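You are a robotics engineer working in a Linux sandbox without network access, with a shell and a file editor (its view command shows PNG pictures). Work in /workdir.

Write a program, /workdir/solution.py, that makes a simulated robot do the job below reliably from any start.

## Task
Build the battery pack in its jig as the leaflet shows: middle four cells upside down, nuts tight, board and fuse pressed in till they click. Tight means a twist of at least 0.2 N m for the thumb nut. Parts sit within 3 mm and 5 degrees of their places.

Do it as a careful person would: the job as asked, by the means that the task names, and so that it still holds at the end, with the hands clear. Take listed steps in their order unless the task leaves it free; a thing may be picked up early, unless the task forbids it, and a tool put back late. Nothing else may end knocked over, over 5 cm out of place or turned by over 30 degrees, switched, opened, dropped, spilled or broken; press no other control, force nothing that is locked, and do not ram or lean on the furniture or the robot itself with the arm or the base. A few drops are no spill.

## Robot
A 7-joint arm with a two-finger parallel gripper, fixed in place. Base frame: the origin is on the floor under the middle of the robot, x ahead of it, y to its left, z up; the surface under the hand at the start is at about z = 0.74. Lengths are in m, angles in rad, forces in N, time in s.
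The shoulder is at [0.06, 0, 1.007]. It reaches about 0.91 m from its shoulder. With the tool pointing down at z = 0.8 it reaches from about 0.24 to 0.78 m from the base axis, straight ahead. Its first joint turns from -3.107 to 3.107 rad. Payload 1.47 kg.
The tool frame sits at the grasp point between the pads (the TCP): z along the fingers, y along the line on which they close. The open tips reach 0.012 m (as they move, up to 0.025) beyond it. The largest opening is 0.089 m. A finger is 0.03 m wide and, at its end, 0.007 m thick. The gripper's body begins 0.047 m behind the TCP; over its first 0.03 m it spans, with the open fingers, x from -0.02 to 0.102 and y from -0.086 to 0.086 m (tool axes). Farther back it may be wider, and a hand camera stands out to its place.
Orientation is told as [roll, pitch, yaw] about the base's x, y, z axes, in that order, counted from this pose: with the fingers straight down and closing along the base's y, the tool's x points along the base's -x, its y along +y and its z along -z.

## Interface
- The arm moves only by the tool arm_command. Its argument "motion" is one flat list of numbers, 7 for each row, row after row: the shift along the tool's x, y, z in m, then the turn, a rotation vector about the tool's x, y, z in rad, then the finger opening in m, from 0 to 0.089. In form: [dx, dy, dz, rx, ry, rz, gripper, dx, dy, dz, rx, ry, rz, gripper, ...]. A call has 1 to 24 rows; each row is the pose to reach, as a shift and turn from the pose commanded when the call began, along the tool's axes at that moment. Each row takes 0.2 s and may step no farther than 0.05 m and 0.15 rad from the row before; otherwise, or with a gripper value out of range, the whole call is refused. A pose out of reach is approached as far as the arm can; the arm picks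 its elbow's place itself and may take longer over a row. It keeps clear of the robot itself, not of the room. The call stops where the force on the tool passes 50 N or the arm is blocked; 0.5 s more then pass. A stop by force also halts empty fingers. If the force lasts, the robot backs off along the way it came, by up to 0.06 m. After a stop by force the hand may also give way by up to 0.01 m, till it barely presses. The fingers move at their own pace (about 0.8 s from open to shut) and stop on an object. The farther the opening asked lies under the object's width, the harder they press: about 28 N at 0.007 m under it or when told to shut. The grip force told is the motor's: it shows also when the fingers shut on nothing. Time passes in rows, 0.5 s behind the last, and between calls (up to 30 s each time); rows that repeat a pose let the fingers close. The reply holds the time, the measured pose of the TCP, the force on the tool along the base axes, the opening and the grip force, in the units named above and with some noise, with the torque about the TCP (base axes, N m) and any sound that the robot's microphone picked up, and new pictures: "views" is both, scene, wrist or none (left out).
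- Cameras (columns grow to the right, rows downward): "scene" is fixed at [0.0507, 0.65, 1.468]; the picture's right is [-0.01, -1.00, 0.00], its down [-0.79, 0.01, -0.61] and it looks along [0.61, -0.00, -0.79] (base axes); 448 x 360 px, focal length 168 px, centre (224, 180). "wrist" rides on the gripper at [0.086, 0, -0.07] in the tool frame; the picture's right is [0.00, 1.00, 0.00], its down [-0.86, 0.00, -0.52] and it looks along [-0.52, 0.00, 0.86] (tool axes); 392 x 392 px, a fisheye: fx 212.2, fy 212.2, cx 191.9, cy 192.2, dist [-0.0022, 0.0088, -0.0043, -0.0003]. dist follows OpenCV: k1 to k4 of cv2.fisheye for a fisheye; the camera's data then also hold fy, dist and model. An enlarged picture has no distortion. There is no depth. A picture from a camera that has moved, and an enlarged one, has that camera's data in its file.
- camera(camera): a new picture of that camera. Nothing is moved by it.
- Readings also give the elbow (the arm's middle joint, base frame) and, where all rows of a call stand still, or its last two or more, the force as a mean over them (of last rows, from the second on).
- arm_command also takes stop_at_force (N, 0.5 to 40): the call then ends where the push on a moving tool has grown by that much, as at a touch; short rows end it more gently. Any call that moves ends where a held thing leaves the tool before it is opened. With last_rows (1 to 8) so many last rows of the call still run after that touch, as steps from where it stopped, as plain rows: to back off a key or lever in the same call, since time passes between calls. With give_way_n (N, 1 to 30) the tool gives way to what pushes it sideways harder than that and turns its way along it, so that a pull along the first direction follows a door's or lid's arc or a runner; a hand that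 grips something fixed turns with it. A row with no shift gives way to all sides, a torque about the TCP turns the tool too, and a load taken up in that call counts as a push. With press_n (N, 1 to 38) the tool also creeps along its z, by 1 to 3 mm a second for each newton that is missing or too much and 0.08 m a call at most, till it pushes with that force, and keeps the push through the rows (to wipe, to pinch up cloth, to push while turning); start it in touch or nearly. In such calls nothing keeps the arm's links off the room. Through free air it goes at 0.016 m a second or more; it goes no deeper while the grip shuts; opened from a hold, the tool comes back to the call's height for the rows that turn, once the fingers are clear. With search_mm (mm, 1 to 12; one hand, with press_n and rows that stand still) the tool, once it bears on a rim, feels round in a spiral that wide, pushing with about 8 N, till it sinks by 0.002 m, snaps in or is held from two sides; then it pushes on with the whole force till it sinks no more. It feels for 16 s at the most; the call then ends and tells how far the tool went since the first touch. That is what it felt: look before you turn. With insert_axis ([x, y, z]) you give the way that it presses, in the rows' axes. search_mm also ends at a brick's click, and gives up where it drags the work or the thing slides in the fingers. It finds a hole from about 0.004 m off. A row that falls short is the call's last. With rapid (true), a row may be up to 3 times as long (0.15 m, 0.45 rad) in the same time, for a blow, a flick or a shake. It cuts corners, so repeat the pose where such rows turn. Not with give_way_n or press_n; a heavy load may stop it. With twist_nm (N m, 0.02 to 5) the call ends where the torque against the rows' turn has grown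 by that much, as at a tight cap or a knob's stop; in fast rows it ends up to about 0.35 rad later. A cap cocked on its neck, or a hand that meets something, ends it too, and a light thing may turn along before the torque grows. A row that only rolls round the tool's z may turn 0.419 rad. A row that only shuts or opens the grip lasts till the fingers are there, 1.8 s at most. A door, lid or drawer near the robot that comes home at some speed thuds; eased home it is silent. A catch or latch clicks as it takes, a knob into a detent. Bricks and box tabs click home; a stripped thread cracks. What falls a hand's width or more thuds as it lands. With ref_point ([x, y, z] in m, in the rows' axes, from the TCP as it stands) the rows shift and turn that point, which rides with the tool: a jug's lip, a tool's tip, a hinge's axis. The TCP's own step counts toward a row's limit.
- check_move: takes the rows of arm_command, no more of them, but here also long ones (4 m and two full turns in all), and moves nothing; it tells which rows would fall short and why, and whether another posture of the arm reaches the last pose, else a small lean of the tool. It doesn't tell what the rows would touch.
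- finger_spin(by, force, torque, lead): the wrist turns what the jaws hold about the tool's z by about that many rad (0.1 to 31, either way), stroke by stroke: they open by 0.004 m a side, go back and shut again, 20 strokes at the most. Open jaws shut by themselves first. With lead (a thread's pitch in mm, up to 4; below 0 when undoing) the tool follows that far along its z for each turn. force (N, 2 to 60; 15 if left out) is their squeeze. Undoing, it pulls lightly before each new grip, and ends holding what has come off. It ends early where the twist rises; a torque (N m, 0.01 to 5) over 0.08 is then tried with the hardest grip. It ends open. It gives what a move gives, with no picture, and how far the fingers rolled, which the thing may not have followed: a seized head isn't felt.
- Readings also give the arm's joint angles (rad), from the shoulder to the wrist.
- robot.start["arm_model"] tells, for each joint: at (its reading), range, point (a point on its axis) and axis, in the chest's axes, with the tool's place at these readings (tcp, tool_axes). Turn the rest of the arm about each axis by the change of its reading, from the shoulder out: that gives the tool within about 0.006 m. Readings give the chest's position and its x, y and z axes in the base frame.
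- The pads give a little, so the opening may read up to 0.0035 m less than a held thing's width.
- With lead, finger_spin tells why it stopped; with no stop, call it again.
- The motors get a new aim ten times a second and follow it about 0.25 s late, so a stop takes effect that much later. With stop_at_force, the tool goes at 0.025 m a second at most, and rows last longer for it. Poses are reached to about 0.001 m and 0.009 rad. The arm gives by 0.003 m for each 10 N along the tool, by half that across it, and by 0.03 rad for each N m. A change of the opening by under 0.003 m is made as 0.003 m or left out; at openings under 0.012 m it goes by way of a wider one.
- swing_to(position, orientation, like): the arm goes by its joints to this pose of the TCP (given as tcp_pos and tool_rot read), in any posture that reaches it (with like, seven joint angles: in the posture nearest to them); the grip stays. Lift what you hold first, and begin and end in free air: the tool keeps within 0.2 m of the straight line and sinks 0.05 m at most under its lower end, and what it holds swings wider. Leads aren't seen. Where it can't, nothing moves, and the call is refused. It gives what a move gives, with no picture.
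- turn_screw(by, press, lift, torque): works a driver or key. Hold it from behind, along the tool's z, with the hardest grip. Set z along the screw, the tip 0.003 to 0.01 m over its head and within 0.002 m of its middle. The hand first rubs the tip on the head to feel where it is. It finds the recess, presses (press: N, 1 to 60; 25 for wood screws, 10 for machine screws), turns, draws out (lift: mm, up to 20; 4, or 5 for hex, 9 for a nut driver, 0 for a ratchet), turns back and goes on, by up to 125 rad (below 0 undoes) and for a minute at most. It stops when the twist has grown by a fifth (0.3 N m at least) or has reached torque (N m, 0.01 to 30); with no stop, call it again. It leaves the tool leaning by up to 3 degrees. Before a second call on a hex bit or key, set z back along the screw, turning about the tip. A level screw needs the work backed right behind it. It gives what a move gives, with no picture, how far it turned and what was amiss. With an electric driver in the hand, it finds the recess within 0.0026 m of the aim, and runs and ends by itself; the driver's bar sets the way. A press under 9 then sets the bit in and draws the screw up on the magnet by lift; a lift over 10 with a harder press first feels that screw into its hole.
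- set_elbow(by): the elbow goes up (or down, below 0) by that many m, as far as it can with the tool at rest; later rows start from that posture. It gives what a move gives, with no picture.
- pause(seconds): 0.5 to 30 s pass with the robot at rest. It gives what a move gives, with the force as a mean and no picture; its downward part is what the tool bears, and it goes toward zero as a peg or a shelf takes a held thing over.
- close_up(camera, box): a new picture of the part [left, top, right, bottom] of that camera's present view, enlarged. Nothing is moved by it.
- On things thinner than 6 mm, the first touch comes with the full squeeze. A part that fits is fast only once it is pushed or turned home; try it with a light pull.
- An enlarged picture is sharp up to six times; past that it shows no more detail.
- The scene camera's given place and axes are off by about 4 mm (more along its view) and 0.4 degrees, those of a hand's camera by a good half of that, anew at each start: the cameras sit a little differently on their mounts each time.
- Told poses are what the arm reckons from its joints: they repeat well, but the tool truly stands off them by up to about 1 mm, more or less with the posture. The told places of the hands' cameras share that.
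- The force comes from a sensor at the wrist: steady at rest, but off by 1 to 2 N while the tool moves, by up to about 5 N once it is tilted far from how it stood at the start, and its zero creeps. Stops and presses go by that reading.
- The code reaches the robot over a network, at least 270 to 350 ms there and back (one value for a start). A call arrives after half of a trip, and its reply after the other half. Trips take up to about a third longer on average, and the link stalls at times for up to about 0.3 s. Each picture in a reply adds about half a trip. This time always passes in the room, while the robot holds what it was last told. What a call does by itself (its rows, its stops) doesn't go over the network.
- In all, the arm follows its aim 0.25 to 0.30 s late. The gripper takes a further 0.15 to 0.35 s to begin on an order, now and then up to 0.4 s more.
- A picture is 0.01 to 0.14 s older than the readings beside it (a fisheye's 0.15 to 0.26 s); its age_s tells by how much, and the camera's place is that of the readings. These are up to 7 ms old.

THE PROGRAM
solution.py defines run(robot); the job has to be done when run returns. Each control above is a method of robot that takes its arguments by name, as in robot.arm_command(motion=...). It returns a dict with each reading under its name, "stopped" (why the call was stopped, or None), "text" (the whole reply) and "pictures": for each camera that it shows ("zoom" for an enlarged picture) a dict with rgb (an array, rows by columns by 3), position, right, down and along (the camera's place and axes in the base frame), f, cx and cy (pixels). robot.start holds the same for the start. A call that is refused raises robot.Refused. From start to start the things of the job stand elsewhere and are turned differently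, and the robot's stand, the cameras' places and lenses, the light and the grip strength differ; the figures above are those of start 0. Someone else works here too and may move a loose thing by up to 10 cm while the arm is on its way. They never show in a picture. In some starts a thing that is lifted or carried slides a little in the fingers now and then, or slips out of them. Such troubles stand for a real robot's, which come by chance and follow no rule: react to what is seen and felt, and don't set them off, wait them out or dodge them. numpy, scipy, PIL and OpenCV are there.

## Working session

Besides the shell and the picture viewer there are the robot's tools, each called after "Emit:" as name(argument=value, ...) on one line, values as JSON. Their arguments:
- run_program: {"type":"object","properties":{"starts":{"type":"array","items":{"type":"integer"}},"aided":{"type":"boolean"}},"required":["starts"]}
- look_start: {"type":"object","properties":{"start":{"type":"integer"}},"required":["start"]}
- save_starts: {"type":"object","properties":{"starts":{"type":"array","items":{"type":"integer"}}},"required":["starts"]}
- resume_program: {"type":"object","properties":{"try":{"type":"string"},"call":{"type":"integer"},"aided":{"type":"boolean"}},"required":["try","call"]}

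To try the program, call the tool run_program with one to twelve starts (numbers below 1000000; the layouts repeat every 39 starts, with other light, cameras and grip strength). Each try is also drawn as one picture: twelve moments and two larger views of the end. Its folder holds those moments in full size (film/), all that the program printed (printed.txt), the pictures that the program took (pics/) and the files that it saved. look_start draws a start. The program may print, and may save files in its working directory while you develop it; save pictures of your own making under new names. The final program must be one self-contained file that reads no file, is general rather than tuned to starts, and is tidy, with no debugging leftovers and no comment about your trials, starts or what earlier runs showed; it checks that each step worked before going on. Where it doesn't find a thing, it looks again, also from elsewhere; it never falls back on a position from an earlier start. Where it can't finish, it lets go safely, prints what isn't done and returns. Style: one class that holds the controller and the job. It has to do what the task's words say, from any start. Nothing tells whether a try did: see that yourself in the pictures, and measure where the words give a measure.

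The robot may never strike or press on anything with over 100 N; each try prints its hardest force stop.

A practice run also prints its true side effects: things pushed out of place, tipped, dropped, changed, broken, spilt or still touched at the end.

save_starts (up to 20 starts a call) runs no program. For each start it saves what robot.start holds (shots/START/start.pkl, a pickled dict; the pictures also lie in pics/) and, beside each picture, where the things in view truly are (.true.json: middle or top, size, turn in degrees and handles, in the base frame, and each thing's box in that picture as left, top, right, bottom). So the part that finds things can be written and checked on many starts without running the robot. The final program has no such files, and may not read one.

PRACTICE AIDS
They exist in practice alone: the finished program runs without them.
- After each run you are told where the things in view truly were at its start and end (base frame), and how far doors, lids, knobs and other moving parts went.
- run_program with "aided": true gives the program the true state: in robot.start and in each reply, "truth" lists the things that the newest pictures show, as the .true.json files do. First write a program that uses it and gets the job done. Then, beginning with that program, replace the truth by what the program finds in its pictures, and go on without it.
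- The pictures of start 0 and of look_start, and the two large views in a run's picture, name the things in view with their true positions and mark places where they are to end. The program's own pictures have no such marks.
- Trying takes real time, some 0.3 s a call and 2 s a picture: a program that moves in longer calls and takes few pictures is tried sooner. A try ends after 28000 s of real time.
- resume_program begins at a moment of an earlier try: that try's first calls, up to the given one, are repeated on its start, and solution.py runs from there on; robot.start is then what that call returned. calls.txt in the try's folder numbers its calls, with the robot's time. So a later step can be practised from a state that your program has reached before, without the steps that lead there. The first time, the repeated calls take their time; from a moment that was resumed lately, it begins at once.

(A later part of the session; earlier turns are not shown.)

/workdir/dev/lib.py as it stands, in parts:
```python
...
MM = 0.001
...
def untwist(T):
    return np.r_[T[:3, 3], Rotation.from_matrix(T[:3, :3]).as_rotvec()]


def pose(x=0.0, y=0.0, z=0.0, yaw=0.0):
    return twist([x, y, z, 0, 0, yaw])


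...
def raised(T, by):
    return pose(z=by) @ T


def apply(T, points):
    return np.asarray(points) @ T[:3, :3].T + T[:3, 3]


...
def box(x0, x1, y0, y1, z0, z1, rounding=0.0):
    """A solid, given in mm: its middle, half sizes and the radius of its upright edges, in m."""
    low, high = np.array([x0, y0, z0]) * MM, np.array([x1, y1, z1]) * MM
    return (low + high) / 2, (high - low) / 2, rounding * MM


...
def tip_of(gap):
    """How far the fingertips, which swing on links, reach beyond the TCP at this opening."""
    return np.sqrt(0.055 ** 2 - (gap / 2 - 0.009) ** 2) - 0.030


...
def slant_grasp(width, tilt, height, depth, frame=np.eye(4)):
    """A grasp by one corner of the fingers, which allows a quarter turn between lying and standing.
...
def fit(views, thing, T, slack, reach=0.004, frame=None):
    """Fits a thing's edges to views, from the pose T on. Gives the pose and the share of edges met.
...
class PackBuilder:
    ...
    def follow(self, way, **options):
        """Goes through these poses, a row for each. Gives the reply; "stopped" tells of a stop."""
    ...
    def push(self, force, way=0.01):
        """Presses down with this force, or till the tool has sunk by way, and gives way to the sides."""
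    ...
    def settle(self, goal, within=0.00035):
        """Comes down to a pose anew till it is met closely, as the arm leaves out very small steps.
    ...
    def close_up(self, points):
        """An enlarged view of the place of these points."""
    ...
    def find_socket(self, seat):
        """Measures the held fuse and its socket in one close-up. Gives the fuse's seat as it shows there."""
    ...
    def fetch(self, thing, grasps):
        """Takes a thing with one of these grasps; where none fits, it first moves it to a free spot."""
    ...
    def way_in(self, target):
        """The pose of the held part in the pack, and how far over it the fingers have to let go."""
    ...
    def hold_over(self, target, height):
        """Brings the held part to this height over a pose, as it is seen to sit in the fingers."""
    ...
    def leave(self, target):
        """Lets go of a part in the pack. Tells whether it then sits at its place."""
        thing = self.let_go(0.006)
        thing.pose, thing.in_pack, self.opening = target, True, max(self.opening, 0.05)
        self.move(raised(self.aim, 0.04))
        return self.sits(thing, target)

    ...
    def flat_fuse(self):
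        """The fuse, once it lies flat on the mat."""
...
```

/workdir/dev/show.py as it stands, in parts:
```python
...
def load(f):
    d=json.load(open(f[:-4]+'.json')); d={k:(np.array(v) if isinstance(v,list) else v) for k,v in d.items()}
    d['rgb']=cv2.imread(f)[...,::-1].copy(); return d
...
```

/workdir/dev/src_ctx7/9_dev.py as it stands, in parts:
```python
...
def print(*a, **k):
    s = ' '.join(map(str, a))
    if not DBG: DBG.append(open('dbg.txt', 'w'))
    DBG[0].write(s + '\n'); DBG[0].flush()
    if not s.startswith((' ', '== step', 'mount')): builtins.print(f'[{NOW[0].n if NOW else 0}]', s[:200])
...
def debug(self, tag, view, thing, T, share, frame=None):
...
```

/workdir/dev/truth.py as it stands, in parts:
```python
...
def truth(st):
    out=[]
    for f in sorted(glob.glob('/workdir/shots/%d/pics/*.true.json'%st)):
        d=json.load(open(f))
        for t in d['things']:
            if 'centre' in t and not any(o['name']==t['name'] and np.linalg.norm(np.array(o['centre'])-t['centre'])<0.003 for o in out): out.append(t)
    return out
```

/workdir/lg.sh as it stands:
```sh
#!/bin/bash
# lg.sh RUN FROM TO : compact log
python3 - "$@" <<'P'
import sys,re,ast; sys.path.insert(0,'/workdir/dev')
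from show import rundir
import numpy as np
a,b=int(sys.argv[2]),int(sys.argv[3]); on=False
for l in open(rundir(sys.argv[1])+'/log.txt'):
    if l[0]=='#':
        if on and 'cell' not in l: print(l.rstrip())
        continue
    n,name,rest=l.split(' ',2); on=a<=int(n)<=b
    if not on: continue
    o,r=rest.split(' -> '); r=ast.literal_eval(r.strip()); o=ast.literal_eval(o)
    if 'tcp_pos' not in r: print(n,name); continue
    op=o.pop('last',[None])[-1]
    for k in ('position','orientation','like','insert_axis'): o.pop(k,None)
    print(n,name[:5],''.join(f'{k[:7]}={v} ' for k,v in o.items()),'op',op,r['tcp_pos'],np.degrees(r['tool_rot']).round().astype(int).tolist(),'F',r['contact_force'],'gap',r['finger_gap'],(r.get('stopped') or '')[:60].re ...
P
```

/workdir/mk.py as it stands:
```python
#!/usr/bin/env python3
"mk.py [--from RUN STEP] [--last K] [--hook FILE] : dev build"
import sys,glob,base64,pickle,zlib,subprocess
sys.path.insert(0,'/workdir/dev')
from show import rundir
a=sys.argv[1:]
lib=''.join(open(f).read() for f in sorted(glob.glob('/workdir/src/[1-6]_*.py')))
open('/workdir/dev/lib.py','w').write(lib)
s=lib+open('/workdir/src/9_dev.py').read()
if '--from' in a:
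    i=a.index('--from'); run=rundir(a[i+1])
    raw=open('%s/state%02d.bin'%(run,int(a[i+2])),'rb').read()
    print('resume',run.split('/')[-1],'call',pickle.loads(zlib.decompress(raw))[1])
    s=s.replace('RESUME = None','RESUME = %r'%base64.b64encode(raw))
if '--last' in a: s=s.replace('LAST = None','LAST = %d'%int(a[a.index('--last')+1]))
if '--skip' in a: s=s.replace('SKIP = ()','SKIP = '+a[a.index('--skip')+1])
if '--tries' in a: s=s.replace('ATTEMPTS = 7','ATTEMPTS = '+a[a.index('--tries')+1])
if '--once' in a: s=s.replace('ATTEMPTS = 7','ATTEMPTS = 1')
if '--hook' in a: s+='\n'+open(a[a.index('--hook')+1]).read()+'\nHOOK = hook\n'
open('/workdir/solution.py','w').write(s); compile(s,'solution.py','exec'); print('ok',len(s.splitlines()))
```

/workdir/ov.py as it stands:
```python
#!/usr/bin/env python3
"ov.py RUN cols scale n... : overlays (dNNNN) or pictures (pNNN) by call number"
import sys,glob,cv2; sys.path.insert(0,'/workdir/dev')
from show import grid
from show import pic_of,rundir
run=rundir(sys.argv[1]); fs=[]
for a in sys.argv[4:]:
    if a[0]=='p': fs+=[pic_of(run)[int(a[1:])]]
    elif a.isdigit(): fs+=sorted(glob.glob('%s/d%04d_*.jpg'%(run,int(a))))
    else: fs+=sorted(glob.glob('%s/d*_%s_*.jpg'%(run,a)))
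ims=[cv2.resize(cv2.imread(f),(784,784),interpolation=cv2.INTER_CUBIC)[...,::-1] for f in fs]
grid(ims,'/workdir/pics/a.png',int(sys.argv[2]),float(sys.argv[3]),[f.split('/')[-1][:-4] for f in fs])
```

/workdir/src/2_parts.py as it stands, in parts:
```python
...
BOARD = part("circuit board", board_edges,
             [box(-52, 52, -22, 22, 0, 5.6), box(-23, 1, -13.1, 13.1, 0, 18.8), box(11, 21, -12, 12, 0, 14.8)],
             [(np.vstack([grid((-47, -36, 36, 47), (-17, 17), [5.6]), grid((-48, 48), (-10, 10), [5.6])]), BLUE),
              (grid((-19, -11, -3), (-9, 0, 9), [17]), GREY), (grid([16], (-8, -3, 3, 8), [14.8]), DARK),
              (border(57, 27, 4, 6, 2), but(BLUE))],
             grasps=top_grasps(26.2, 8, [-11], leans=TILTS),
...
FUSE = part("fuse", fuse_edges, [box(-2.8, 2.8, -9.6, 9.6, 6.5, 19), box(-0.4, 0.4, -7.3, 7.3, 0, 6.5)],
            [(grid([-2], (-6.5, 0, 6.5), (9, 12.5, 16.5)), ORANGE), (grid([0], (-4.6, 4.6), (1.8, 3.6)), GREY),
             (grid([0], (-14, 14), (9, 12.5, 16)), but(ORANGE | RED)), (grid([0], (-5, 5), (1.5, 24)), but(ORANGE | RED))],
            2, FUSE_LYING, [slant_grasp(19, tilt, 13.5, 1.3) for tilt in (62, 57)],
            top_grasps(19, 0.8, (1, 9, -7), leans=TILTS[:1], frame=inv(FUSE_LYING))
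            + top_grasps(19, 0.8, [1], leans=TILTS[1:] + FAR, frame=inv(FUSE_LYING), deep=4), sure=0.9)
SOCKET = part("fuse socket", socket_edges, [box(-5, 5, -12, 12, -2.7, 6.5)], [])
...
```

```bash
cd /workdir && grep -n "def set_fuse" -A16 dev/src_ctx7/6_job.py; grep -n "def insert" -A42 dev/src_ctx7/6_job.py; ./lg.sh 18.3 586 604 | cut -c1-150; echo; ./lg.sh 18.7 562 580 | cut -c1-150; echo; ./lg.sh 18.10 606 624 | cut -c1-150
```

```text
409:    def set_fuse(self):
410-        for _ in range(0 if self.placed(FUSE) else 5):
411-            fuse = self.find(FUSE, TUMBLED)[0]
412-            if fuse.part is FUSE and not fuse.doubts and fuse.pose[2, 3] < TABLE + 0.006:
413-                break
414-            self.lay_flat(fuse)
415-        self.click_in(FUSE, self.seat(16, 0, 91.6, BOARD), 0.0065, 0.002)
416-
417-    def steps(self):
418-        return [("finding the jig and the parts", self.get_ready),
419-                *[(f"cell {k + 1}", self.set_cell, x, y) for k, (x, y) in enumerate(POCKETS)],
420-                ("upper cell holder", self.set_part, UPPER, 0, 64, 0.030),
421-                ("long strip", self.set_part, LONG_STRIP, -25.4, 76, 0.003, UPPER),
422-                ("short strip", self.set_part, SHORT_STRIP, 50.4, 76, 0.003, UPPER),
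423-                ("lid", self.set_part, LID, 0, 78, 0.019),
424-                ("first nut", self.set_nut, STUDS[0]),
425-                ("second nut", self.set_nut, STUDS[1]),
243:    def insert(self, target, depth, within=0.00035):
244-        """Lowers the held part to a pose, where it could be stopped at depth over it by a rim.
245-
246-        Where it is stopped, it is tried a little to each side. The fuse is stopped in its socket too,
247-        but there by springs that give. Gives the pose that the part is to have.
248-        """
249-        name, (target, drop) = self.held.part.name, self.way_in(target)
250-        for looks in range(3):
251-            hover = raised(target @ self.grasp.tool, depth + 0.008)
252-            if looks and norm(hover[:3, 3] - self.aim[:3, 3]) < 0.003 and angle_between(hover, self.aim) < 0.03:
253-                break
254-            self.travel(hover)
255-            if not self.check_hold():
256-                raise RuntimeError(f"the {name} doesn't sit in the fingers as it should")
257-        goal, slack = raised(target @ self.grasp.tool, drop), min(0.003, max(depth / 2, 0.002))
258-        self.settle(raised(goal, depth + 0.008 - drop), within)
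259-        goal = raised(self.aim, goal[2, 3] - self.aim[2, 3])
260-        for x, y in PROBES:
261-            tried = pose(*self.jig.pose[:3, :3] @ [x * MM, y * MM, 0]) @ goal
262-            if x or y:
263-                over = raised(tried, self.tool[2, 3] - goal[2, 3] + 0.005)
264-                self.follow([raised(self.aim, 0.005), over])
265-            short = self.feel(tried, 5, 0.003 if depth > 0.01 else 0.0015)
266-            print('   insert', name, 'drop', drop, 'probe', x, y, 'short', round(short, 4))  #DBG
267-            if short < slack or (self.sinks(0.0008, 16) if self.held.part is FUSE else self.sinks(short - slack, 8)):
268-                return target
269-        self.move(raised(goal, depth + 0.01), 0.008)
270-        raise RuntimeError(f"the {name} doesn't go in")
271-
272-    def leave(self, target):
273-        """Lets go of a part in the pack. Tells whether it then sits at its place."""
274-        thing = self.let_go(0.006)
275-        thing.pose, thing.in_pack = target, True
276-        self.opening = max(self.opening, 0.05)
277-        self.move(raised(self.aim, 0.04))
278-        return self.sits(thing, target)
279-
280-    def put_in(self, target, depth, within=0.00035):
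281-        """Puts the held part at its place; where it comes to lie askew, it takes it and tries again."""
282-        thing = self.held
283-        for _ in range(3):
284-            if self.leave(self.insert(target, depth, within)):
285-                return
586 arm_c rows=1  op 0.011 [0.5035, 0.3442, 0.8837] [0, -28, 136] F [0.1, 0.2, 0.8] gap 0.0192  
587 close_up
588 arm_c rows=4  op 0.011 [0.5039, 0.3441, 0.8837] [0, -28, 135] F [0.3, 0.2, 0.7] gap 0.0192  
589 arm_c stop_at=5 rows=9  op 0.011 [0.5036, 0.3446, 0.8742] [0, -28, 135] F [0.0, 0.5, 1.5] gap 0.0192 STOP 9: changed by as much a 
590 arm_c rows=1  op 0.011 [0.5036, 0.3445, 0.8741] [0, -28, 136] F [0.2, 0.3, 5.3] gap 0.0192  
591 arm_c rows=1  op 0.011 [0.504, 0.3448, 0.8726] [0, -28, 135] F [-0.1, -1.2, 7.8] gap 0.0192  
592 arm_c rows=1  op 0.011 [0.5041, 0.3449, 0.8719] [-1, -28, 136] F [0.1, -2.1, 10.5] gap 0.0192  
593 arm_c rows=1  op 0.011 [0.504, 0.3449, 0.8719] [-1, -28, 136] F [1.1, 0.0, 6.3] gap 0.0192  
594 arm_c rows=1  op 0.011 [0.5039, 0.3449, 0.8719] [-1, -28, 135] F [2.1, 2.3, 3.1] gap 0.0192  
595 arm_c rows=1  op 0.011 [0.5041, 0.345, 0.8719] [0, -28, 136] F [0.1, -1.0, 7.8] gap 0.0192  
596 arm_c rows=1  op 0.011 [0.5041, 0.3449, 0.8718] [0, -28, 136] F [0.3, -0.7, 9.8] gap 0.0192  
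597 arm_c rows=1  op 0.011 [0.5041, 0.3449, 0.8718] [-1, -28, 136] F [0.2, -0.8, 9.8] gap 0.0192  
598 arm_c rows=1  op 0.011 [0.5041, 0.3449, 0.8718] [-1, -28, 136] F [-0.1, -1.1, 11.3] gap 0.0192  
599 arm_c rows=1  op 0.011 [0.5038, 0.3451, 0.8686] [-1, -28, 136] F [-0.1, -2.4, 11.5] gap 0.0192  snap
600 arm_c rows=1  op 0.011 [0.5038, 0.3451, 0.8686] [-1, -28, 136] F [0.0, -2.5, 15.7] gap 0.0192  
601 arm_c rows=1  op 0.011 [0.5039, 0.3451, 0.8685] [-1, -28, 136] F [-1.1, -3.3, 18.8] gap 0.0192  
602 arm_c rows=1  op 0.011 [0.5038, 0.3451, 0.8685] [-1, -28, 136] F [-0.2, -2.4, 19.9] gap 0.0192  
603 arm_c rows=1  op 0.011 [0.5039, 0.3452, 0.8684] [-1, -28, 136] F [-0.6, -3.0, 21.5] gap 0.0192  
604 arm_c rows=1  op 0.011 [0.504, 0.3454, 0.8672] [-1, -29, 136] F [-0.5, -2.8, 24.7] gap 0.0192  

562 arm_c stop_at=5 rows=9  op 0.011 [0.3988, 0.3791, 0.8737] [1, -28, 135] F [-1.6, 0.9, 1.6] gap 0.0192 STOP 9: changed by as much a 
563 arm_c rows=1  op 0.011 [0.3989, 0.3792, 0.8733] [1, -28, 135] F [-1.6, -0.5, 4.9] gap 0.0192  
564 arm_c rows=1  op 0.011 [0.3988, 0.3794, 0.8728] [1, -28, 135] F [-1.8, -1.4, 8.5] gap 0.0192  
565 arm_c rows=1  op 0.011 [0.399, 0.3795, 0.8724] [1, -28, 135] F [-2.2, -1.7, 11.6] gap 0.0192  
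566 arm_c rows=1  op 0.011 [0.3989, 0.3795, 0.8724] [1, -28, 135] F [-1.3, -1.3, 11.5] gap 0.0192  
567 arm_c rows=1  op 0.011 [0.399, 0.3795, 0.8713] [1, -29, 135] F [-1.2, -1.8, 12.7] gap 0.0192  
568 arm_c rows=1  op 0.011 [0.3988, 0.3794, 0.8714] [1, -28, 135] F [0.3, 2.0, 5.5] gap 0.0192  
569 arm_c rows=1  op 0.011 [0.3988, 0.3794, 0.8714] [1, -28, 135] F [-0.3, 3.5, 3.6] gap 0.0192  
570 arm_c rows=1  op 0.011 [0.3987, 0.3794, 0.8715] [1, -28, 135] F [0.6, 3.8, 1.9] gap 0.0192  
571 arm_c rows=1  op 0.011 [0.399, 0.3795, 0.8714] [1, -28, 135] F [-2.2, 0.3, 7.3] gap 0.0192  
572 arm_c rows=1  op 0.011 [0.3989, 0.3795, 0.8714] [1, -28, 135] F [-1.5, -0.5, 9.7] gap 0.0192  
573 arm_c rows=1  op 0.011 [0.3991, 0.3795, 0.8712] [1, -29, 135] F [-2.9, -1.1, 13.6] gap 0.0192  
574 arm_c rows=1  op 0.011 [0.3991, 0.3796, 0.8705] [1, -29, 135] F [-2.5, -3.5, 17.1] gap 0.0192  
575 arm_c rows=1  op 0.011 [0.3992, 0.3793, 0.87] [1, -29, 135] F [-1.7, -1.6, 18.7] gap 0.0192  
576 arm_c rows=1  op 0.011 [0.3992, 0.3794, 0.87] [1, -29, 135] F [-2.0, -2.1, 19.4] gap 0.0192  
577 arm_c rows=1  op 0.011 [0.3987, 0.3797, 0.8668] [1, -29, 135] F [-1.5, -0.6, 15.7] gap 0.0192  snap
578 arm_c rows=1  op 0.011 [0.3987, 0.3796, 0.8668] [1, -29, 135] F [-1.4, 0.3, 17.1] gap 0.0192  
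579 arm_c rows=1  op 0.011 [0.3988, 0.3797, 0.8667] [1, -29, 135] F [-2.5, -2.4, 20.9] gap 0.0192  
580 arm_c rows=1  op 0.011 [0.3988, 0.3799, 0.8664] [0, -29, 135] F [-3.0, -3.4, 25.5] gap 0.0192  

606 arm_c rows=1  op 0.011 [0.5398, 0.3795, 0.8831] [0, -28, 135] F [-1.0, -1.4, -2.2] gap 0.0192  
607 close_up
608 arm_c rows=4  op 0.011 [0.5387, 0.3802, 0.882] [1, -28, 135] F [-1.2, -1.2, -1.5] gap 0.0192  
609 arm_c stop_at=5 rows=9  op 0.011 [0.5392, 0.3808, 0.8727] [1, -28, 135] F [-0.7, -0.9, -1.0] gap 0.0192 STOP 9: changed by as much a 
610 arm_c rows=1  op 0.011 [0.5392, 0.3807, 0.8727] [0, -28, 135] F [-0.9, -2.4, 2.8] gap 0.0192  
611 arm_c rows=1  op 0.011 [0.5395, 0.3809, 0.8716] [0, -28, 136] F [-1.8, -2.7, 5.5] gap 0.0192  
612 arm_c rows=1  op 0.011 [0.5396, 0.3809, 0.8712] [0, -28, 136] F [-1.8, -3.9, 7.8] gap 0.0192  
613 arm_c rows=1  op 0.011 [0.5396, 0.381, 0.8705] [0, -28, 136] F [-0.9, -2.6, 9.2] gap 0.0192  
614 arm_c rows=1  op 0.011 [0.5394, 0.381, 0.8705] [0, -28, 136] F [0.6, -1.1, 4.7] gap 0.0192  
615 arm_c rows=1  op 0.011 [0.5395, 0.381, 0.8705] [0, -28, 135] F [0.2, -0.4, 2.2] gap 0.0192  
616 arm_c rows=1  op 0.011 [0.5394, 0.381, 0.8706] [0, -28, 135] F [0.9, 0.3, 0.9] gap 0.0192  
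617 arm_c rows=1  op 0.011 [0.5396, 0.3811, 0.8705] [0, -28, 136] F [-1.6, -2.9, 6.3] gap 0.0192  
618 arm_c rows=1  op 0.011 [0.5396, 0.381, 0.8704] [0, -28, 136] F [-1.5, -2.0, 7.1] gap 0.0192  
619 arm_c rows=1  op 0.011 [0.5396, 0.381, 0.8704] [0, -28, 136] F [-1.7, -2.4, 8.6] gap 0.0192  
620 arm_c rows=1  op 0.011 [0.5394, 0.3809, 0.8678] [0, -28, 136] F [-1.0, -3.7, 8.4] gap 0.0192  snap
621 arm_c rows=1  op 0.011 [0.5395, 0.3809, 0.8678] [0, -28, 136] F [-2.6, -5.4, 13.1] gap 0.0192  
622 arm_c rows=1  op 0.011 [0.5394, 0.3809, 0.8677] [0, -28, 136] F [-1.1, -4.4, 15.3] gap 0.0192  
623 arm_c rows=1  op 0.011 [0.5395, 0.3809, 0.8677] [0, -28, 136] F [-1.4, -5.0, 16.7] gap 0.0192  
624 arm_c rows=1  op 0.011 [0.5395, 0.3809, 0.8676] [0, -28, 136] F [-1.1, -3.6, 17.6] gap 0.0192  
```

```bash
cd /workdir && ./lg.sh 22.2 708 727 | cut -c1-150; ./ov.py 22.2 2 1 712 726
```

```text
708 arm_c rows=4  op 0.011 [0.556, 0.2575, 0.9031] [0, 54, -40] F [0.7, 0.3, -1.2] gap 0.0191  
709 swing  op None [0.3985, 0.3795, 0.9043] [0, -33, 135] F [0.7, 0.4, -1.2] gap 0.0191  
710 arm_c rows=1  op 0.011 [0.3984, 0.3798, 0.8817] [0, -33, 135] F [0.5, 0.6, -0.7] gap 0.0191  
711 close_up
712 close_up
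713 arm_c rows=6  op 0.011 [0.398, 0.3795, 0.8745] [0, -33, 135] F [0.6, 0.8, -1.2] gap 0.0191  
714 arm_c stop_at=3 rows=3  op 0.011 [0.3984, 0.3796, 0.8729] [0, -33, 135] F [0.1, 0.6, 0.0] gap 0.0191 STOP 3: changed by as much a 
715 arm_c rows=1  op 0.011 [0.3985, 0.3796, 0.8727] [0, -33, 135] F [0.8, -0.3, 2.5] gap 0.0191  
716 arm_c rows=1  op 0.011 [0.3989, 0.3798, 0.8722] [0, -33, 135] F [0.6, -0.5, 3.8] gap 0.0191  
717 arm_c rows=1  op 0.011 [0.3989, 0.3797, 0.8721] [0, -33, 135] F [1.0, 0.5, 4.2] gap 0.0191  
718 arm_c rows=1  op 0.011 [0.399, 0.3798, 0.8717] [0, -33, 135] F [1.0, -1.3, 6.1] gap 0.0191  
719 arm_c rows=1  op 0.011 [0.3989, 0.3798, 0.8718] [0, -33, 135] F [1.5, 1.1, 2.2] gap 0.0191  
720 arm_c rows=1  op 0.011 [0.3986, 0.3796, 0.8722] [0, -33, 135] F [2.1, 1.2, 1.6] gap 0.0191  
721 arm_c rows=1  op 0.011 [0.3984, 0.3793, 0.8724] [0, -33, 135] F [1.2, 2.2, 1.6] gap 0.0191  
722 arm_c rows=1  op 0.011 [0.3985, 0.3794, 0.8724] [0, -33, 135] F [0.7, 1.0, 2.1] gap 0.0191  
723 arm_c rows=1  op 0.011 [0.3984, 0.3793, 0.8726] [0, -33, 135] F [0.4, 0.8, 0.5] gap 0.0191  
724 arm_c rows=1  op 0.011 [0.3982, 0.379, 0.877] [0, -33, 135] F [0.4, 0.4, -1.0] gap 0.0191  
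725 arm_c rows=1  op 0.011 [0.3979, 0.3791, 0.8811] [0, -33, 134] F [0.3, 0.4, -0.9] gap 0.0191  
726 close_up
727 arm_c rows=6  op 0.011 [0.3971, 0.3805, 0.878] [0, -27, 134] F [0.2, 0.3, -0.9] gap 0.0191  
```

View /workdir/pics/a.png

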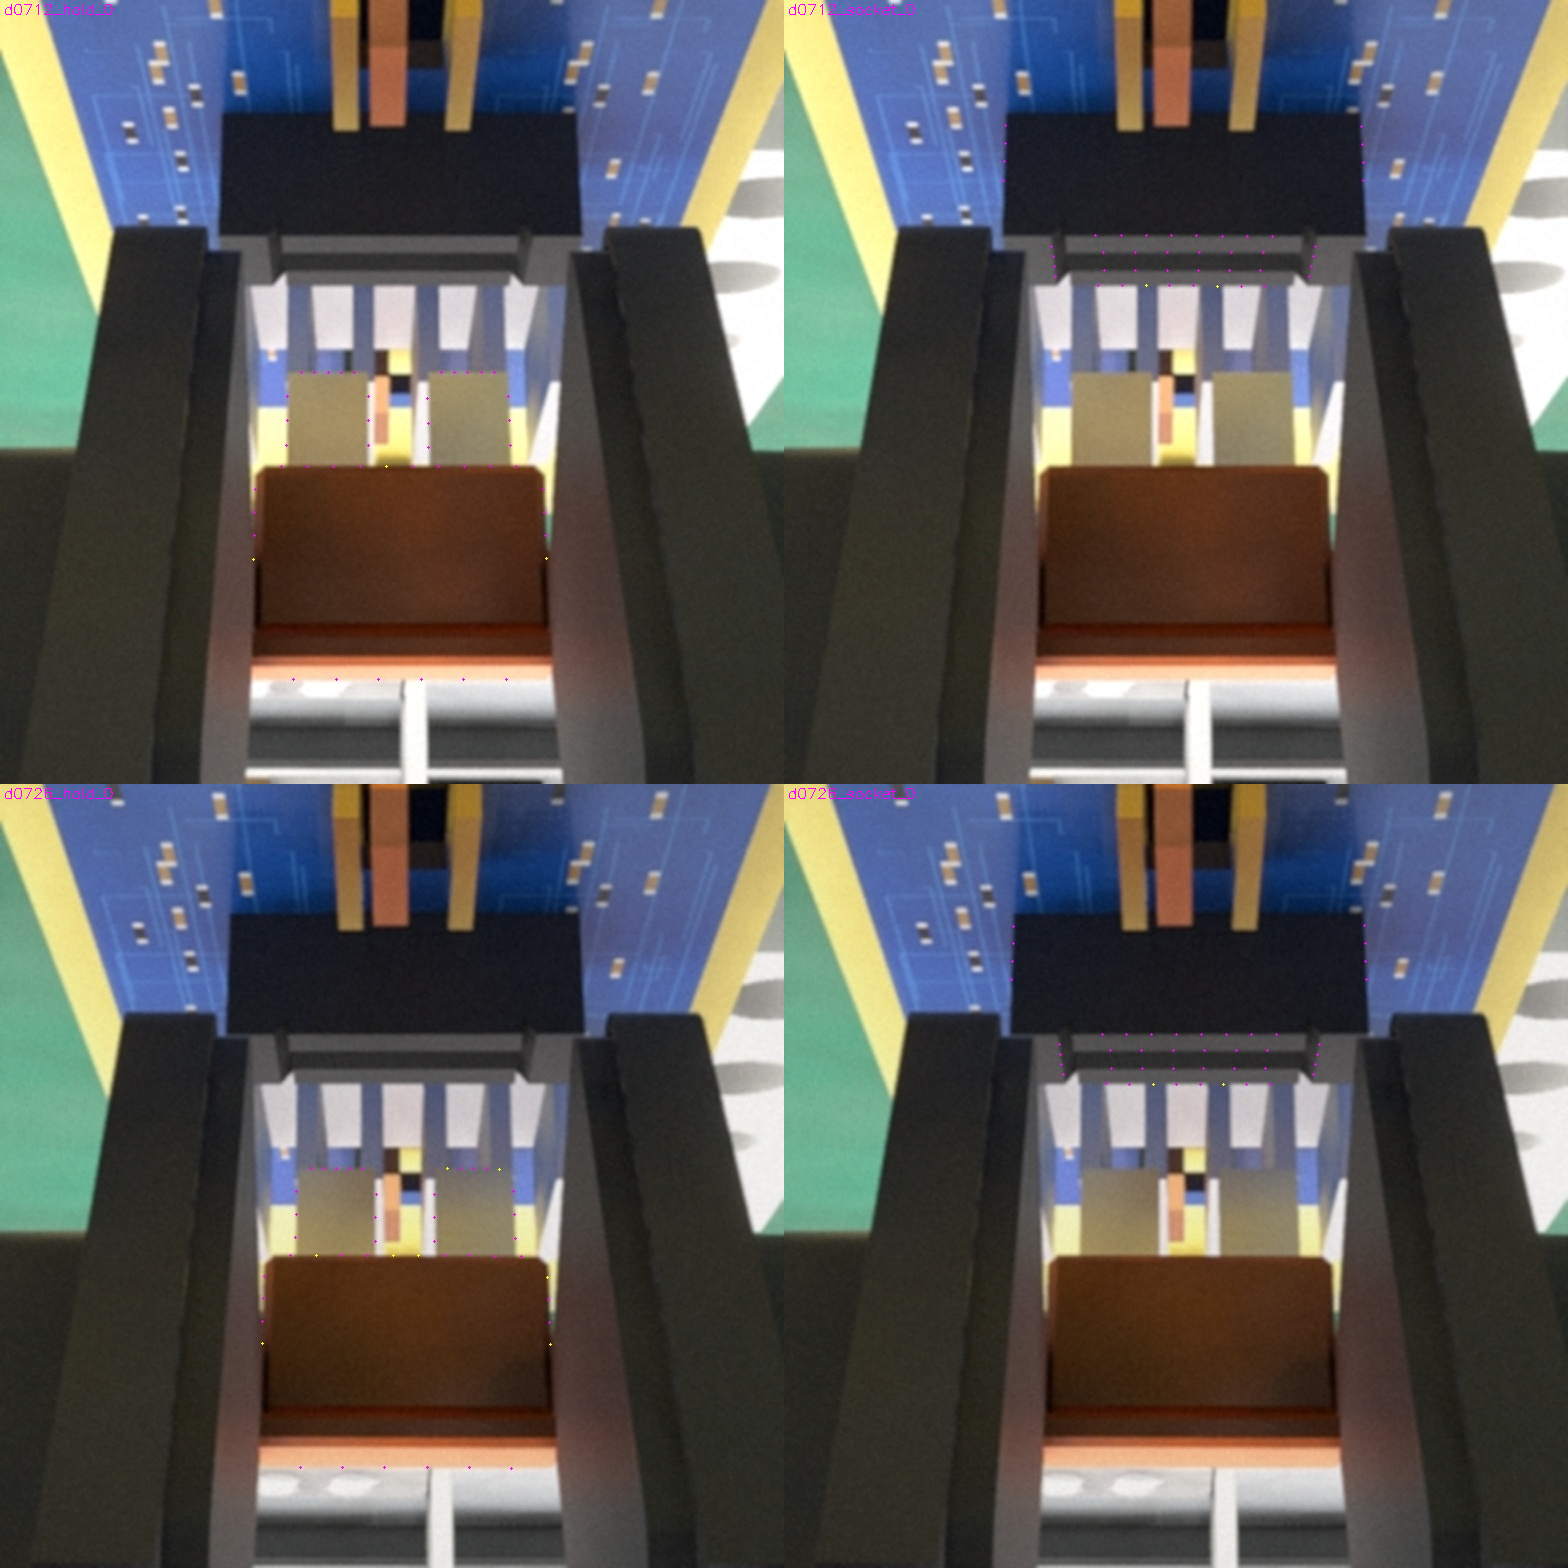

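```bash
cd /workdir && cat > dev/h7.py <<'EOF'
H, D, TILT = 15.8, 1.7, 62
def hook(b):
    FUSE.grasps[:] = [slant_grasp(19, tilt, H, D) for tilt in (62, 57)]
    seat = b.seat(16, 0, 91.6, BOARD)
    b.fetch(b.flat_fuse(), FUSE.grasps)
    b.clicked = False
    seat = b.way_in(seat)[0]
    b.hold_over(seat, 0.0145)
    seen = b.find_socket(seat)
    b.settle(raised(seen @ b.grasp.tool, 0.0085), 0.0003)
    b.idle = b.force
    for k in range(24):
        view = b.close_up(np.vstack([apply(b.held.pose, FUSE.corners), apply(seat, SOCKET.corners)]))
        pinch = b.tool @ pose(z=tip_of(b.gap) - 0.006)
        view.blockers = [e for e in view.blockers if not e[0]] + [(None, seen, [box(-5, 5, -12, 12, -2.7, 5.0)])]
        T, share = fit([view], b.held, b.held.pose, [0.0003, 0.0003, 0.0003, 0.003, 0.05, 0.004], 0.002, pinch)
        b.debug('step', view, b.held, T, share, pinch)
        print('   S', b.robot.n, 'rigid', (apply(inv(seen), b.held.pose[:3, 3]) / MM).round(2), 'seen', (untwist(inv(seen) @ T)[:3] / MM).round(2), np.degrees(untwist(inv(seen) @ T)[3:]).round(1),
              'F', ((b.force - b.idle) @ seen[:3, :3]).round(1), round(share, 2), b.clicked)
        if b.clicked or b.force[2] - b.idle[2] > 22: break
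        b.follow([raised(b.aim, -0.0006)])
    b.push(0)
    print('left', b.leave(seat), b.clicked)
EOF
./mk.py --from 18.2 21 --hook dev/h7.py
```

```text
resume 018_start2 call 699
ok 2000
```

Emit:
resume_program(try="018_start2", call=699, aided=true)

```text
start 2: the program ran to its end; ended at 1623 s after 72 calls; force stops 0; side effects: none; picture: runs/023_start2/film.png
truly, at the start (base frame, m): round cell middle [0.099, 0.587, 0.779], turned -116.0 degrees; round cell middle [0.128, 0.557, 0.779], turned -69.0 degrees; round cell middle [0.157, 0.526, 0.779], turned -22.0 degrees; round cell middle [0.186, 0.496, 0.779], turned -115.0 degrees; round cell middle [0.13, 0.616, 0.779], turned -68.0 degrees; round cell middle [0.159, 0.586, 0.779], turned -21.0 degrees; round cell middle [0.188, 0.555, 0.779], turned -114.0 degrees; round cell middle [0.217, 0.525, 0.779], turned -67.0 degrees; round cell middle [0.219, 0.734, 0.775], turned -152.0 degrees; round cell middle [0.189, 0.615, 0.779], turned -113.0 degrees; round cell middle [0.218, 0.584, 0.779], turned -66.0 degrees; round cell middle [0.247, 0.554, 0.779], turned -19.0 degrees; upper cell holder middle [0.482, 0.062, 0.747], turned -30.0 degrees; long copper strip middle [0.256, 0.298, 0.75], turned 121.0 degrees; short copper strip middle [0.395, 0.484, 0.75], turned 51.0 degrees; clamp lid middle [0.53, 0.177, 0.76], turned -45.0 degrees
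truly, at the end (base frame, m): upper cell holder middle [0.361, 0.418, 0.819], turned -45.0 degrees; long copper strip middle [0.345, 0.435, 0.834], turned -45.0 degrees; short copper strip middle [0.398, 0.382, 0.834], turned 135.0 degrees; clamp lid middle [0.361, 0.418, 0.829], turned -45.0 degrees; thumb nut middle [0.293, 0.485, 0.839], turned 22.0 degrees; thumb nut middle [0.429, 0.349, 0.839], turned -126.0 degrees; fused circuit board middle [0.369, 0.409, 0.841], turned -45.0 degrees; flat fuse middle [0.382, 0.397, 0.854], turned -46.0 degrees; lower cell holder middle [0.361, 0.417, 0.794], turned -45.0 degrees; leaflet middle [0.546, 0.601, 0.873], turned -40.0 degrees; lid rest middle [0.552, 0.156, 0.749], turned -45.0 degrees; twelve-well cell stand middle [0.173, 0.571, 0.751], turned -46.0 degrees
[771] left False False
```

```bash
cd /workdir; cut -c1-170 runs/023_start2/dbg.txt
```

```text
   S 715 rigid [-0.66 -0.22  8.3 ] seen [-1.07 -0.18  7.79] [-0.   2.  -0.2] F [0. 0. 0.] 0.67 False
   S 717 rigid [-0.95  0.36  7.28] seen [-0.77  0.34  7.52] [-0.1 -0.6 -0.2] F [0.1 0.6 0. ] 0.8 False
   S 719 rigid [-0.61 -0.17  6.96] seen [-0.27 -0.2   7.39] [-0.1 -1.4 -0.2] F [ 0.6 -0.3  0.7] 0.8 False
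   S 721 rigid [-0.59 -0.01  6.92] seen [-0.27 -0.02  7.32] [-0.1 -1.3 -0.2] F [ 0.5 -0.2  1.2] 0.7 False
  [723] step fuse share 0.59 change [-0. -0. -0.] [ 0.  -1.1 -0. ] at [0.3813 0.3971 0.8571] | vs flat fuse [1.3 0.1 1.1] tilt 4
   S 723 rigid [-0.57 -0.05  6.6 ] seen [-0.32 -0.05  6.9 ] [-0.1 -1.  -0.2] F [0.7 0.4 2.2] 0.59 False
  [725] step fuse share 0.50 change [ 0.  -0.   0.1] [-0.  2.  0.] at [0.3817 0.3968 0.8555] | vs flat fuse [ 0.7 -0.2 -0.5] tilt 4
   S 725 rigid [-0.81 -0.16  5.93] seen [-1.25 -0.17  5.35] [-0.1  2.  -0.2] F [0.6 0.7 3.6] 0.5 False
  [727] step fuse share 0.52 change [ 0. -0.  0.] [0.  1.4 0. ] at [0.3817 0.3968 0.8555] | vs flat fuse [ 0.7 -0.2 -0.5] tilt 4
   S 727 rigid [-0.84 -0.17  5.76] seen [-1.16 -0.19  5.34] [-0.1  1.4 -0.2] F [0.7 1.  4.3] 0.52 False
  [729] step fuse share 0.52 change [ 0. -0.  0.] [0.  1.4 0. ] at [0.3818 0.3968 0.8554] | vs flat fuse [ 0.8 -0.2  0.4] tilt 4
   S 729 rigid [-0.91 -0.24  5.66] seen [-1.23 -0.26  5.26] [-0.1  1.4 -0.2] F [1.  0.9 4. ] 0.52 False
  [731] step fuse share 0.54 change [-0. -0. -0.] [ 0. -0.  0.] at [0.3816 0.3971 0.8555] | vs flat fuse [0.6 0.1 0.5] tilt 5
   S 731 rigid [-0.65 -0.24  5.3 ] seen [-0.65 -0.26  5.31] [-0.1 -0.1 -0.1] F [0.8 1.6 5.5] 0.54 False
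  [733] step fuse share 0.54 change [-0. -0. -0.] [ 0. -0.  0.] at [0.3816 0.3971 0.8555] | vs flat fuse [0.6 0.1 0.5] tilt 5
   S 733 rigid [-0.65 -0.25  5.3 ] seen [-0.65 -0.27  5.32] [-0.1 -0.1 -0.1] F [0.9 1.4 5.6] 0.54 False
   S 735 rigid [-0.69 -0.36  5.2 ] seen [-0.63 -0.35  5.32] [-0.1 -0.4 -0.1] F [0.8 1.9 6.5] 0.61 False
   S 737 rigid [-0.7  -0.5   4.98] seen [-0.52 -0.46  5.28] [-0.2 -0.9 -0.1] F [-0.4  2.   7.7] 0.72 False
   S 739 rigid [-0.62 -0.6   4.99] seen [-0.45 -0.54  5.3 ] [-0.2 -1.  -0.1] F [-0.2  2.   7.6] 0.72 False
   S 741 rigid [-0.63 -0.7   4.81] seen [-0.38 -0.66  5.17] [-0.3 -1.4 -0.1] F [0.2 1.3 8.9] 0.76 False
   S 743 rigid [-0.63 -0.71  4.8 ] seen [-0.37 -0.67  5.17] [-0.3 -1.4 -0.2] F [0.3 1.3 8.8] 0.74 False
   S 745 rigid [-0.71 -0.81  4.6 ] seen [-0.34 -0.78  5.09] [-0.3 -2.1 -0.1] F [-0.   1.7 10.5] 0.74 False
   S 747 rigid [-0.64 -0.9   4.59] seen [-0.25 -0.86  5.11] [-0.4 -2.1 -0.1] F [ 0.1  1.6 10.6] 0.78 False
   S 749 rigid [-0.72 -0.98  4.29] seen [-0.45 -0.94  4.67] [-0.4 -1.6 -0.1] F [ 0.3  2.3 12.3] 0.75 False
   S 751 rigid [-0.78 -1.01  4.25] seen [-0.5  -0.95  4.63] [-0.4 -1.7 -0.1] F [ 0.4  2.5 12.6] 0.72 False
   S 753 rigid [-0.78 -1.16  4.24] seen [-0.47 -1.11  4.67] [-0.4 -1.8 -0.1] F [ 0.2  2.6 12.9] 0.67 False
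   S 755 rigid [-0.73 -1.48  3.99] seen [-0.34 -1.28  4.54] [-0.4 -2.3 -0.1] F [-0.1  2.6 13.9] 0.72 False
  [757] step fuse share 0.58 change [-0.1  0.3 -0.1] [-0.  -2.2 -0. ] at [0.3827 0.3979 0.8546] | vs flat fuse [ 0.7 -0.1  0.6] tilt 5
   S 757 rigid [-0.93 -1.97  3.8 ] seen [-0.47 -1.68  4.49] [-0.4 -2.7 -0.1] F [ 0.2  2.9 14.5] 0.58 False
  [759] step fuse share 0.49 change [0.  0.2 0. ] [-0.   1.5 -0. ] at [0.3828 0.3976 0.8533] | vs flat fuse [ 0.8 -0.4 -0.7] tilt 6
   S 759 rigid [-0.94 -1.79  3.53] seen [-1.26 -1.57  3.11] [-0.5  0.9 -0.1] F [ 0.7  2.4 15.3] 0.49 False
  [761] step fuse share 0.58 change [0.  0.2 0. ] [-0.   1.3 -0. ] at [0.3828 0.3976 0.8532] | vs flat fuse [ 0.8 -0.4 -0.8] tilt 6
   S 761 rigid [-1.02 -1.74  3.4 ] seen [-1.29 -1.53  3.02] [-0.5  0.8 -0.1] F [ 0.3  2.5 15.3] 0.58 False
  [771] sits fuse share 0.83 change [-3.5  4.1  0.1] [ 0.6 -0.3  0. ] at [0.3776 0.4013 0.8501] | vs flat fuse [-4.4  4.3 -3.9] tilt 6
left False False
```

```bash
cd /workdir && ./ov.py 23.2 3 0.8 715 721 725 737 749 761; python3 - <<'EOF'
import pickle
f=open('/workdir/runs/023_start2/truth.pkl','rb')
while True:
    try: n,t=pickle.load(f)
    except EOFError: break
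    t=t['things'] if isinstance(t,dict) else t
    for x in t:
        if 'flat fuse' in x['name']: print(n,{k:v for k,v in x.items() if k not in('name','box')})
EOF
```

```text
702 {'centre': [0.544, 0.268, 0.742], 'size': [0.006, 0.019, 0.019], 'yaw': 140.0, 'tilt': 87, 'foot_top_z': [0.739, 0.746]}
703 {'centre': [0.544, 0.268, 0.742], 'size': [0.006, 0.019, 0.019], 'yaw': 140.0, 'tilt': 87, 'foot_top_z': [0.739, 0.746]}
711 {'centre': [0.382, 0.396, 0.864], 'size': [0.006, 0.019, 0.019], 'yaw': -46.0, 'tilt': 1, 'foot_top_z': [0.854, 0.873]}
712 {'centre': [0.382, 0.396, 0.864], 'size': [0.006, 0.019, 0.019], 'yaw': -46.0, 'tilt': 1, 'foot_top_z': [0.854, 0.873]}
715 {'centre': [0.381, 0.397, 0.858], 'size': [0.006, 0.019, 0.019], 'yaw': -46.0, 'tilt': 1, 'foot_top_z': [0.848, 0.867]}
717 {'centre': [0.381, 0.396, 0.857], 'size': [0.006, 0.019, 0.019], 'yaw': -46.0, 'tilt': 4, 'foot_top_z': [0.847, 0.867]}
719 {'centre': [0.381, 0.397, 0.857], 'size': [0.006, 0.019, 0.019], 'yaw': -46.0, 'tilt': 4, 'foot_top_z': [0.847, 0.866]}
721 {'centre': [0.38, 0.397, 0.856], 'size': [0.006, 0.019, 0.019], 'yaw': -46.0, 'tilt': 4, 'foot_top_z': [0.847, 0.866]}
723 {'centre': [0.38, 0.397, 0.856], 'size': [0.006, 0.019, 0.019], 'yaw': -46.0, 'tilt': 4, 'foot_top_z': [0.846, 0.866]}
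725 {'centre': [0.381, 0.397, 0.856], 'size': [0.006, 0.019, 0.019], 'yaw': -46.0, 'tilt': 4, 'foot_top_z': [0.846, 0.865]}
727 {'centre': [0.381, 0.397, 0.856], 'size': [0.006, 0.019, 0.019], 'yaw': -46.0, 'tilt': 4, 'foot_top_z': [0.846, 0.865]}
729 {'centre': [0.381, 0.397, 0.855], 'size': [0.006, 0.019, 0.019], 'yaw': -46.0, 'tilt': 4, 'foot_top_z': [0.846, 0.865]}
731 {'centre': [0.381, 0.397, 0.855], 'size': [0.006, 0.019, 0.019], 'yaw': -46.0, 'tilt': 5, 'foot_top_z': [0.845, 0.865]}
733 {'centre': [0.381, 0.397, 0.855], 'size': [0.006, 0.019, 0.019], 'yaw': -46.0, 'tilt': 5, 'foot_top_z': [0.845, 0.865]}
735 {'centre': [0.381, 0.397, 0.855], 'size': [0.006, 0.019, 0.019], 'yaw': -46.0, 'tilt': 5, 'foot_top_z': [0.845, 0.865]}
737 {'centre': [0.381, 0.397, 0.855], 'size': [0.006, 0.019, 0.019], 'yaw': -46.0, 'tilt': 5, 'foot_top_z': [0.845, 0.864]}
739 {'centre': [0.381, 0.397, 0.855], 'size': [0.006, 0.019, 0.019], 'yaw': -46.0, 'tilt': 5, 'foot_top_z': [0.845, 0.864]}
741 {'centre': [0.381, 0.397, 0.855], 'size': [0.006, 0.019, 0.019], 'yaw': -46.0, 'tilt': 5, 'foot_top_z': [0.845, 0.864]}
743 {'centre': [0.381, 0.397, 0.855], 'size': [0.006, 0.019, 0.019], 'yaw': -46.0, 'tilt': 5, 'foot_top_z': [0.845, 0.864]}
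745 {'centre': [0.381, 0.397, 0.854], 'size': [0.006, 0.019, 0.019], 'yaw': -46.0, 'tilt': 5, 'foot_top_z': [0.845, 0.864]}
747 {'centre': [0.381, 0.397, 0.854], 'size': [0.006, 0.019, 0.019], 'yaw': -46.0, 'tilt': 5, 'foot_top_z': [0.845, 0.864]}
749 {'centre': [0.381, 0.397, 0.854], 'size': [0.006, 0.019, 0.019], 'yaw': -46.0, 'tilt': 5, 'foot_top_z': [0.844, 0.864]}
751 {'centre': [0.381, 0.398, 0.854], 'size': [0.006, 0.019, 0.019], 'yaw': -46.0, 'tilt': 5, 'foot_top_z': [0.844, 0.864]}
753 {'centre': [0.381, 0.398, 0.854], 'size': [0.006, 0.019, 0.019], 'yaw': -46.0, 'tilt': 5, 'foot_top_z': [0.844, 0.864]}
755 {'centre': [0.382, 0.398, 0.854], 'size': [0.006, 0.019, 0.019], 'yaw': -46.0, 'tilt': 5, 'foot_top_z': [0.844, 0.864]}
757 {'centre': [0.382, 0.398, 0.854], 'size': [0.006, 0.019, 0.019], 'yaw': -46.0, 'tilt': 5, 'foot_top_z': [0.844, 0.864]}
759 {'centre': [0.382, 0.398, 0.854], 'size': [0.006, 0.019, 0.019], 'yaw': -46.0, 'tilt': 6, 'foot_top_z': [0.844, 0.864]}
761 {'centre': [0.382, 0.398, 0.854], 'size': [0.006, 0.019, 0.019], 'yaw': -46.0, 'tilt': 6, 'foot_top_z': [0.844, 0.864]}
771 {'centre': [0.382, 0.397, 0.854], 'size': [0.006, 0.019, 0.019], 'yaw': -46.0, 'tilt': 6, 'foot_top_z': [0.844, 0.864]}
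```

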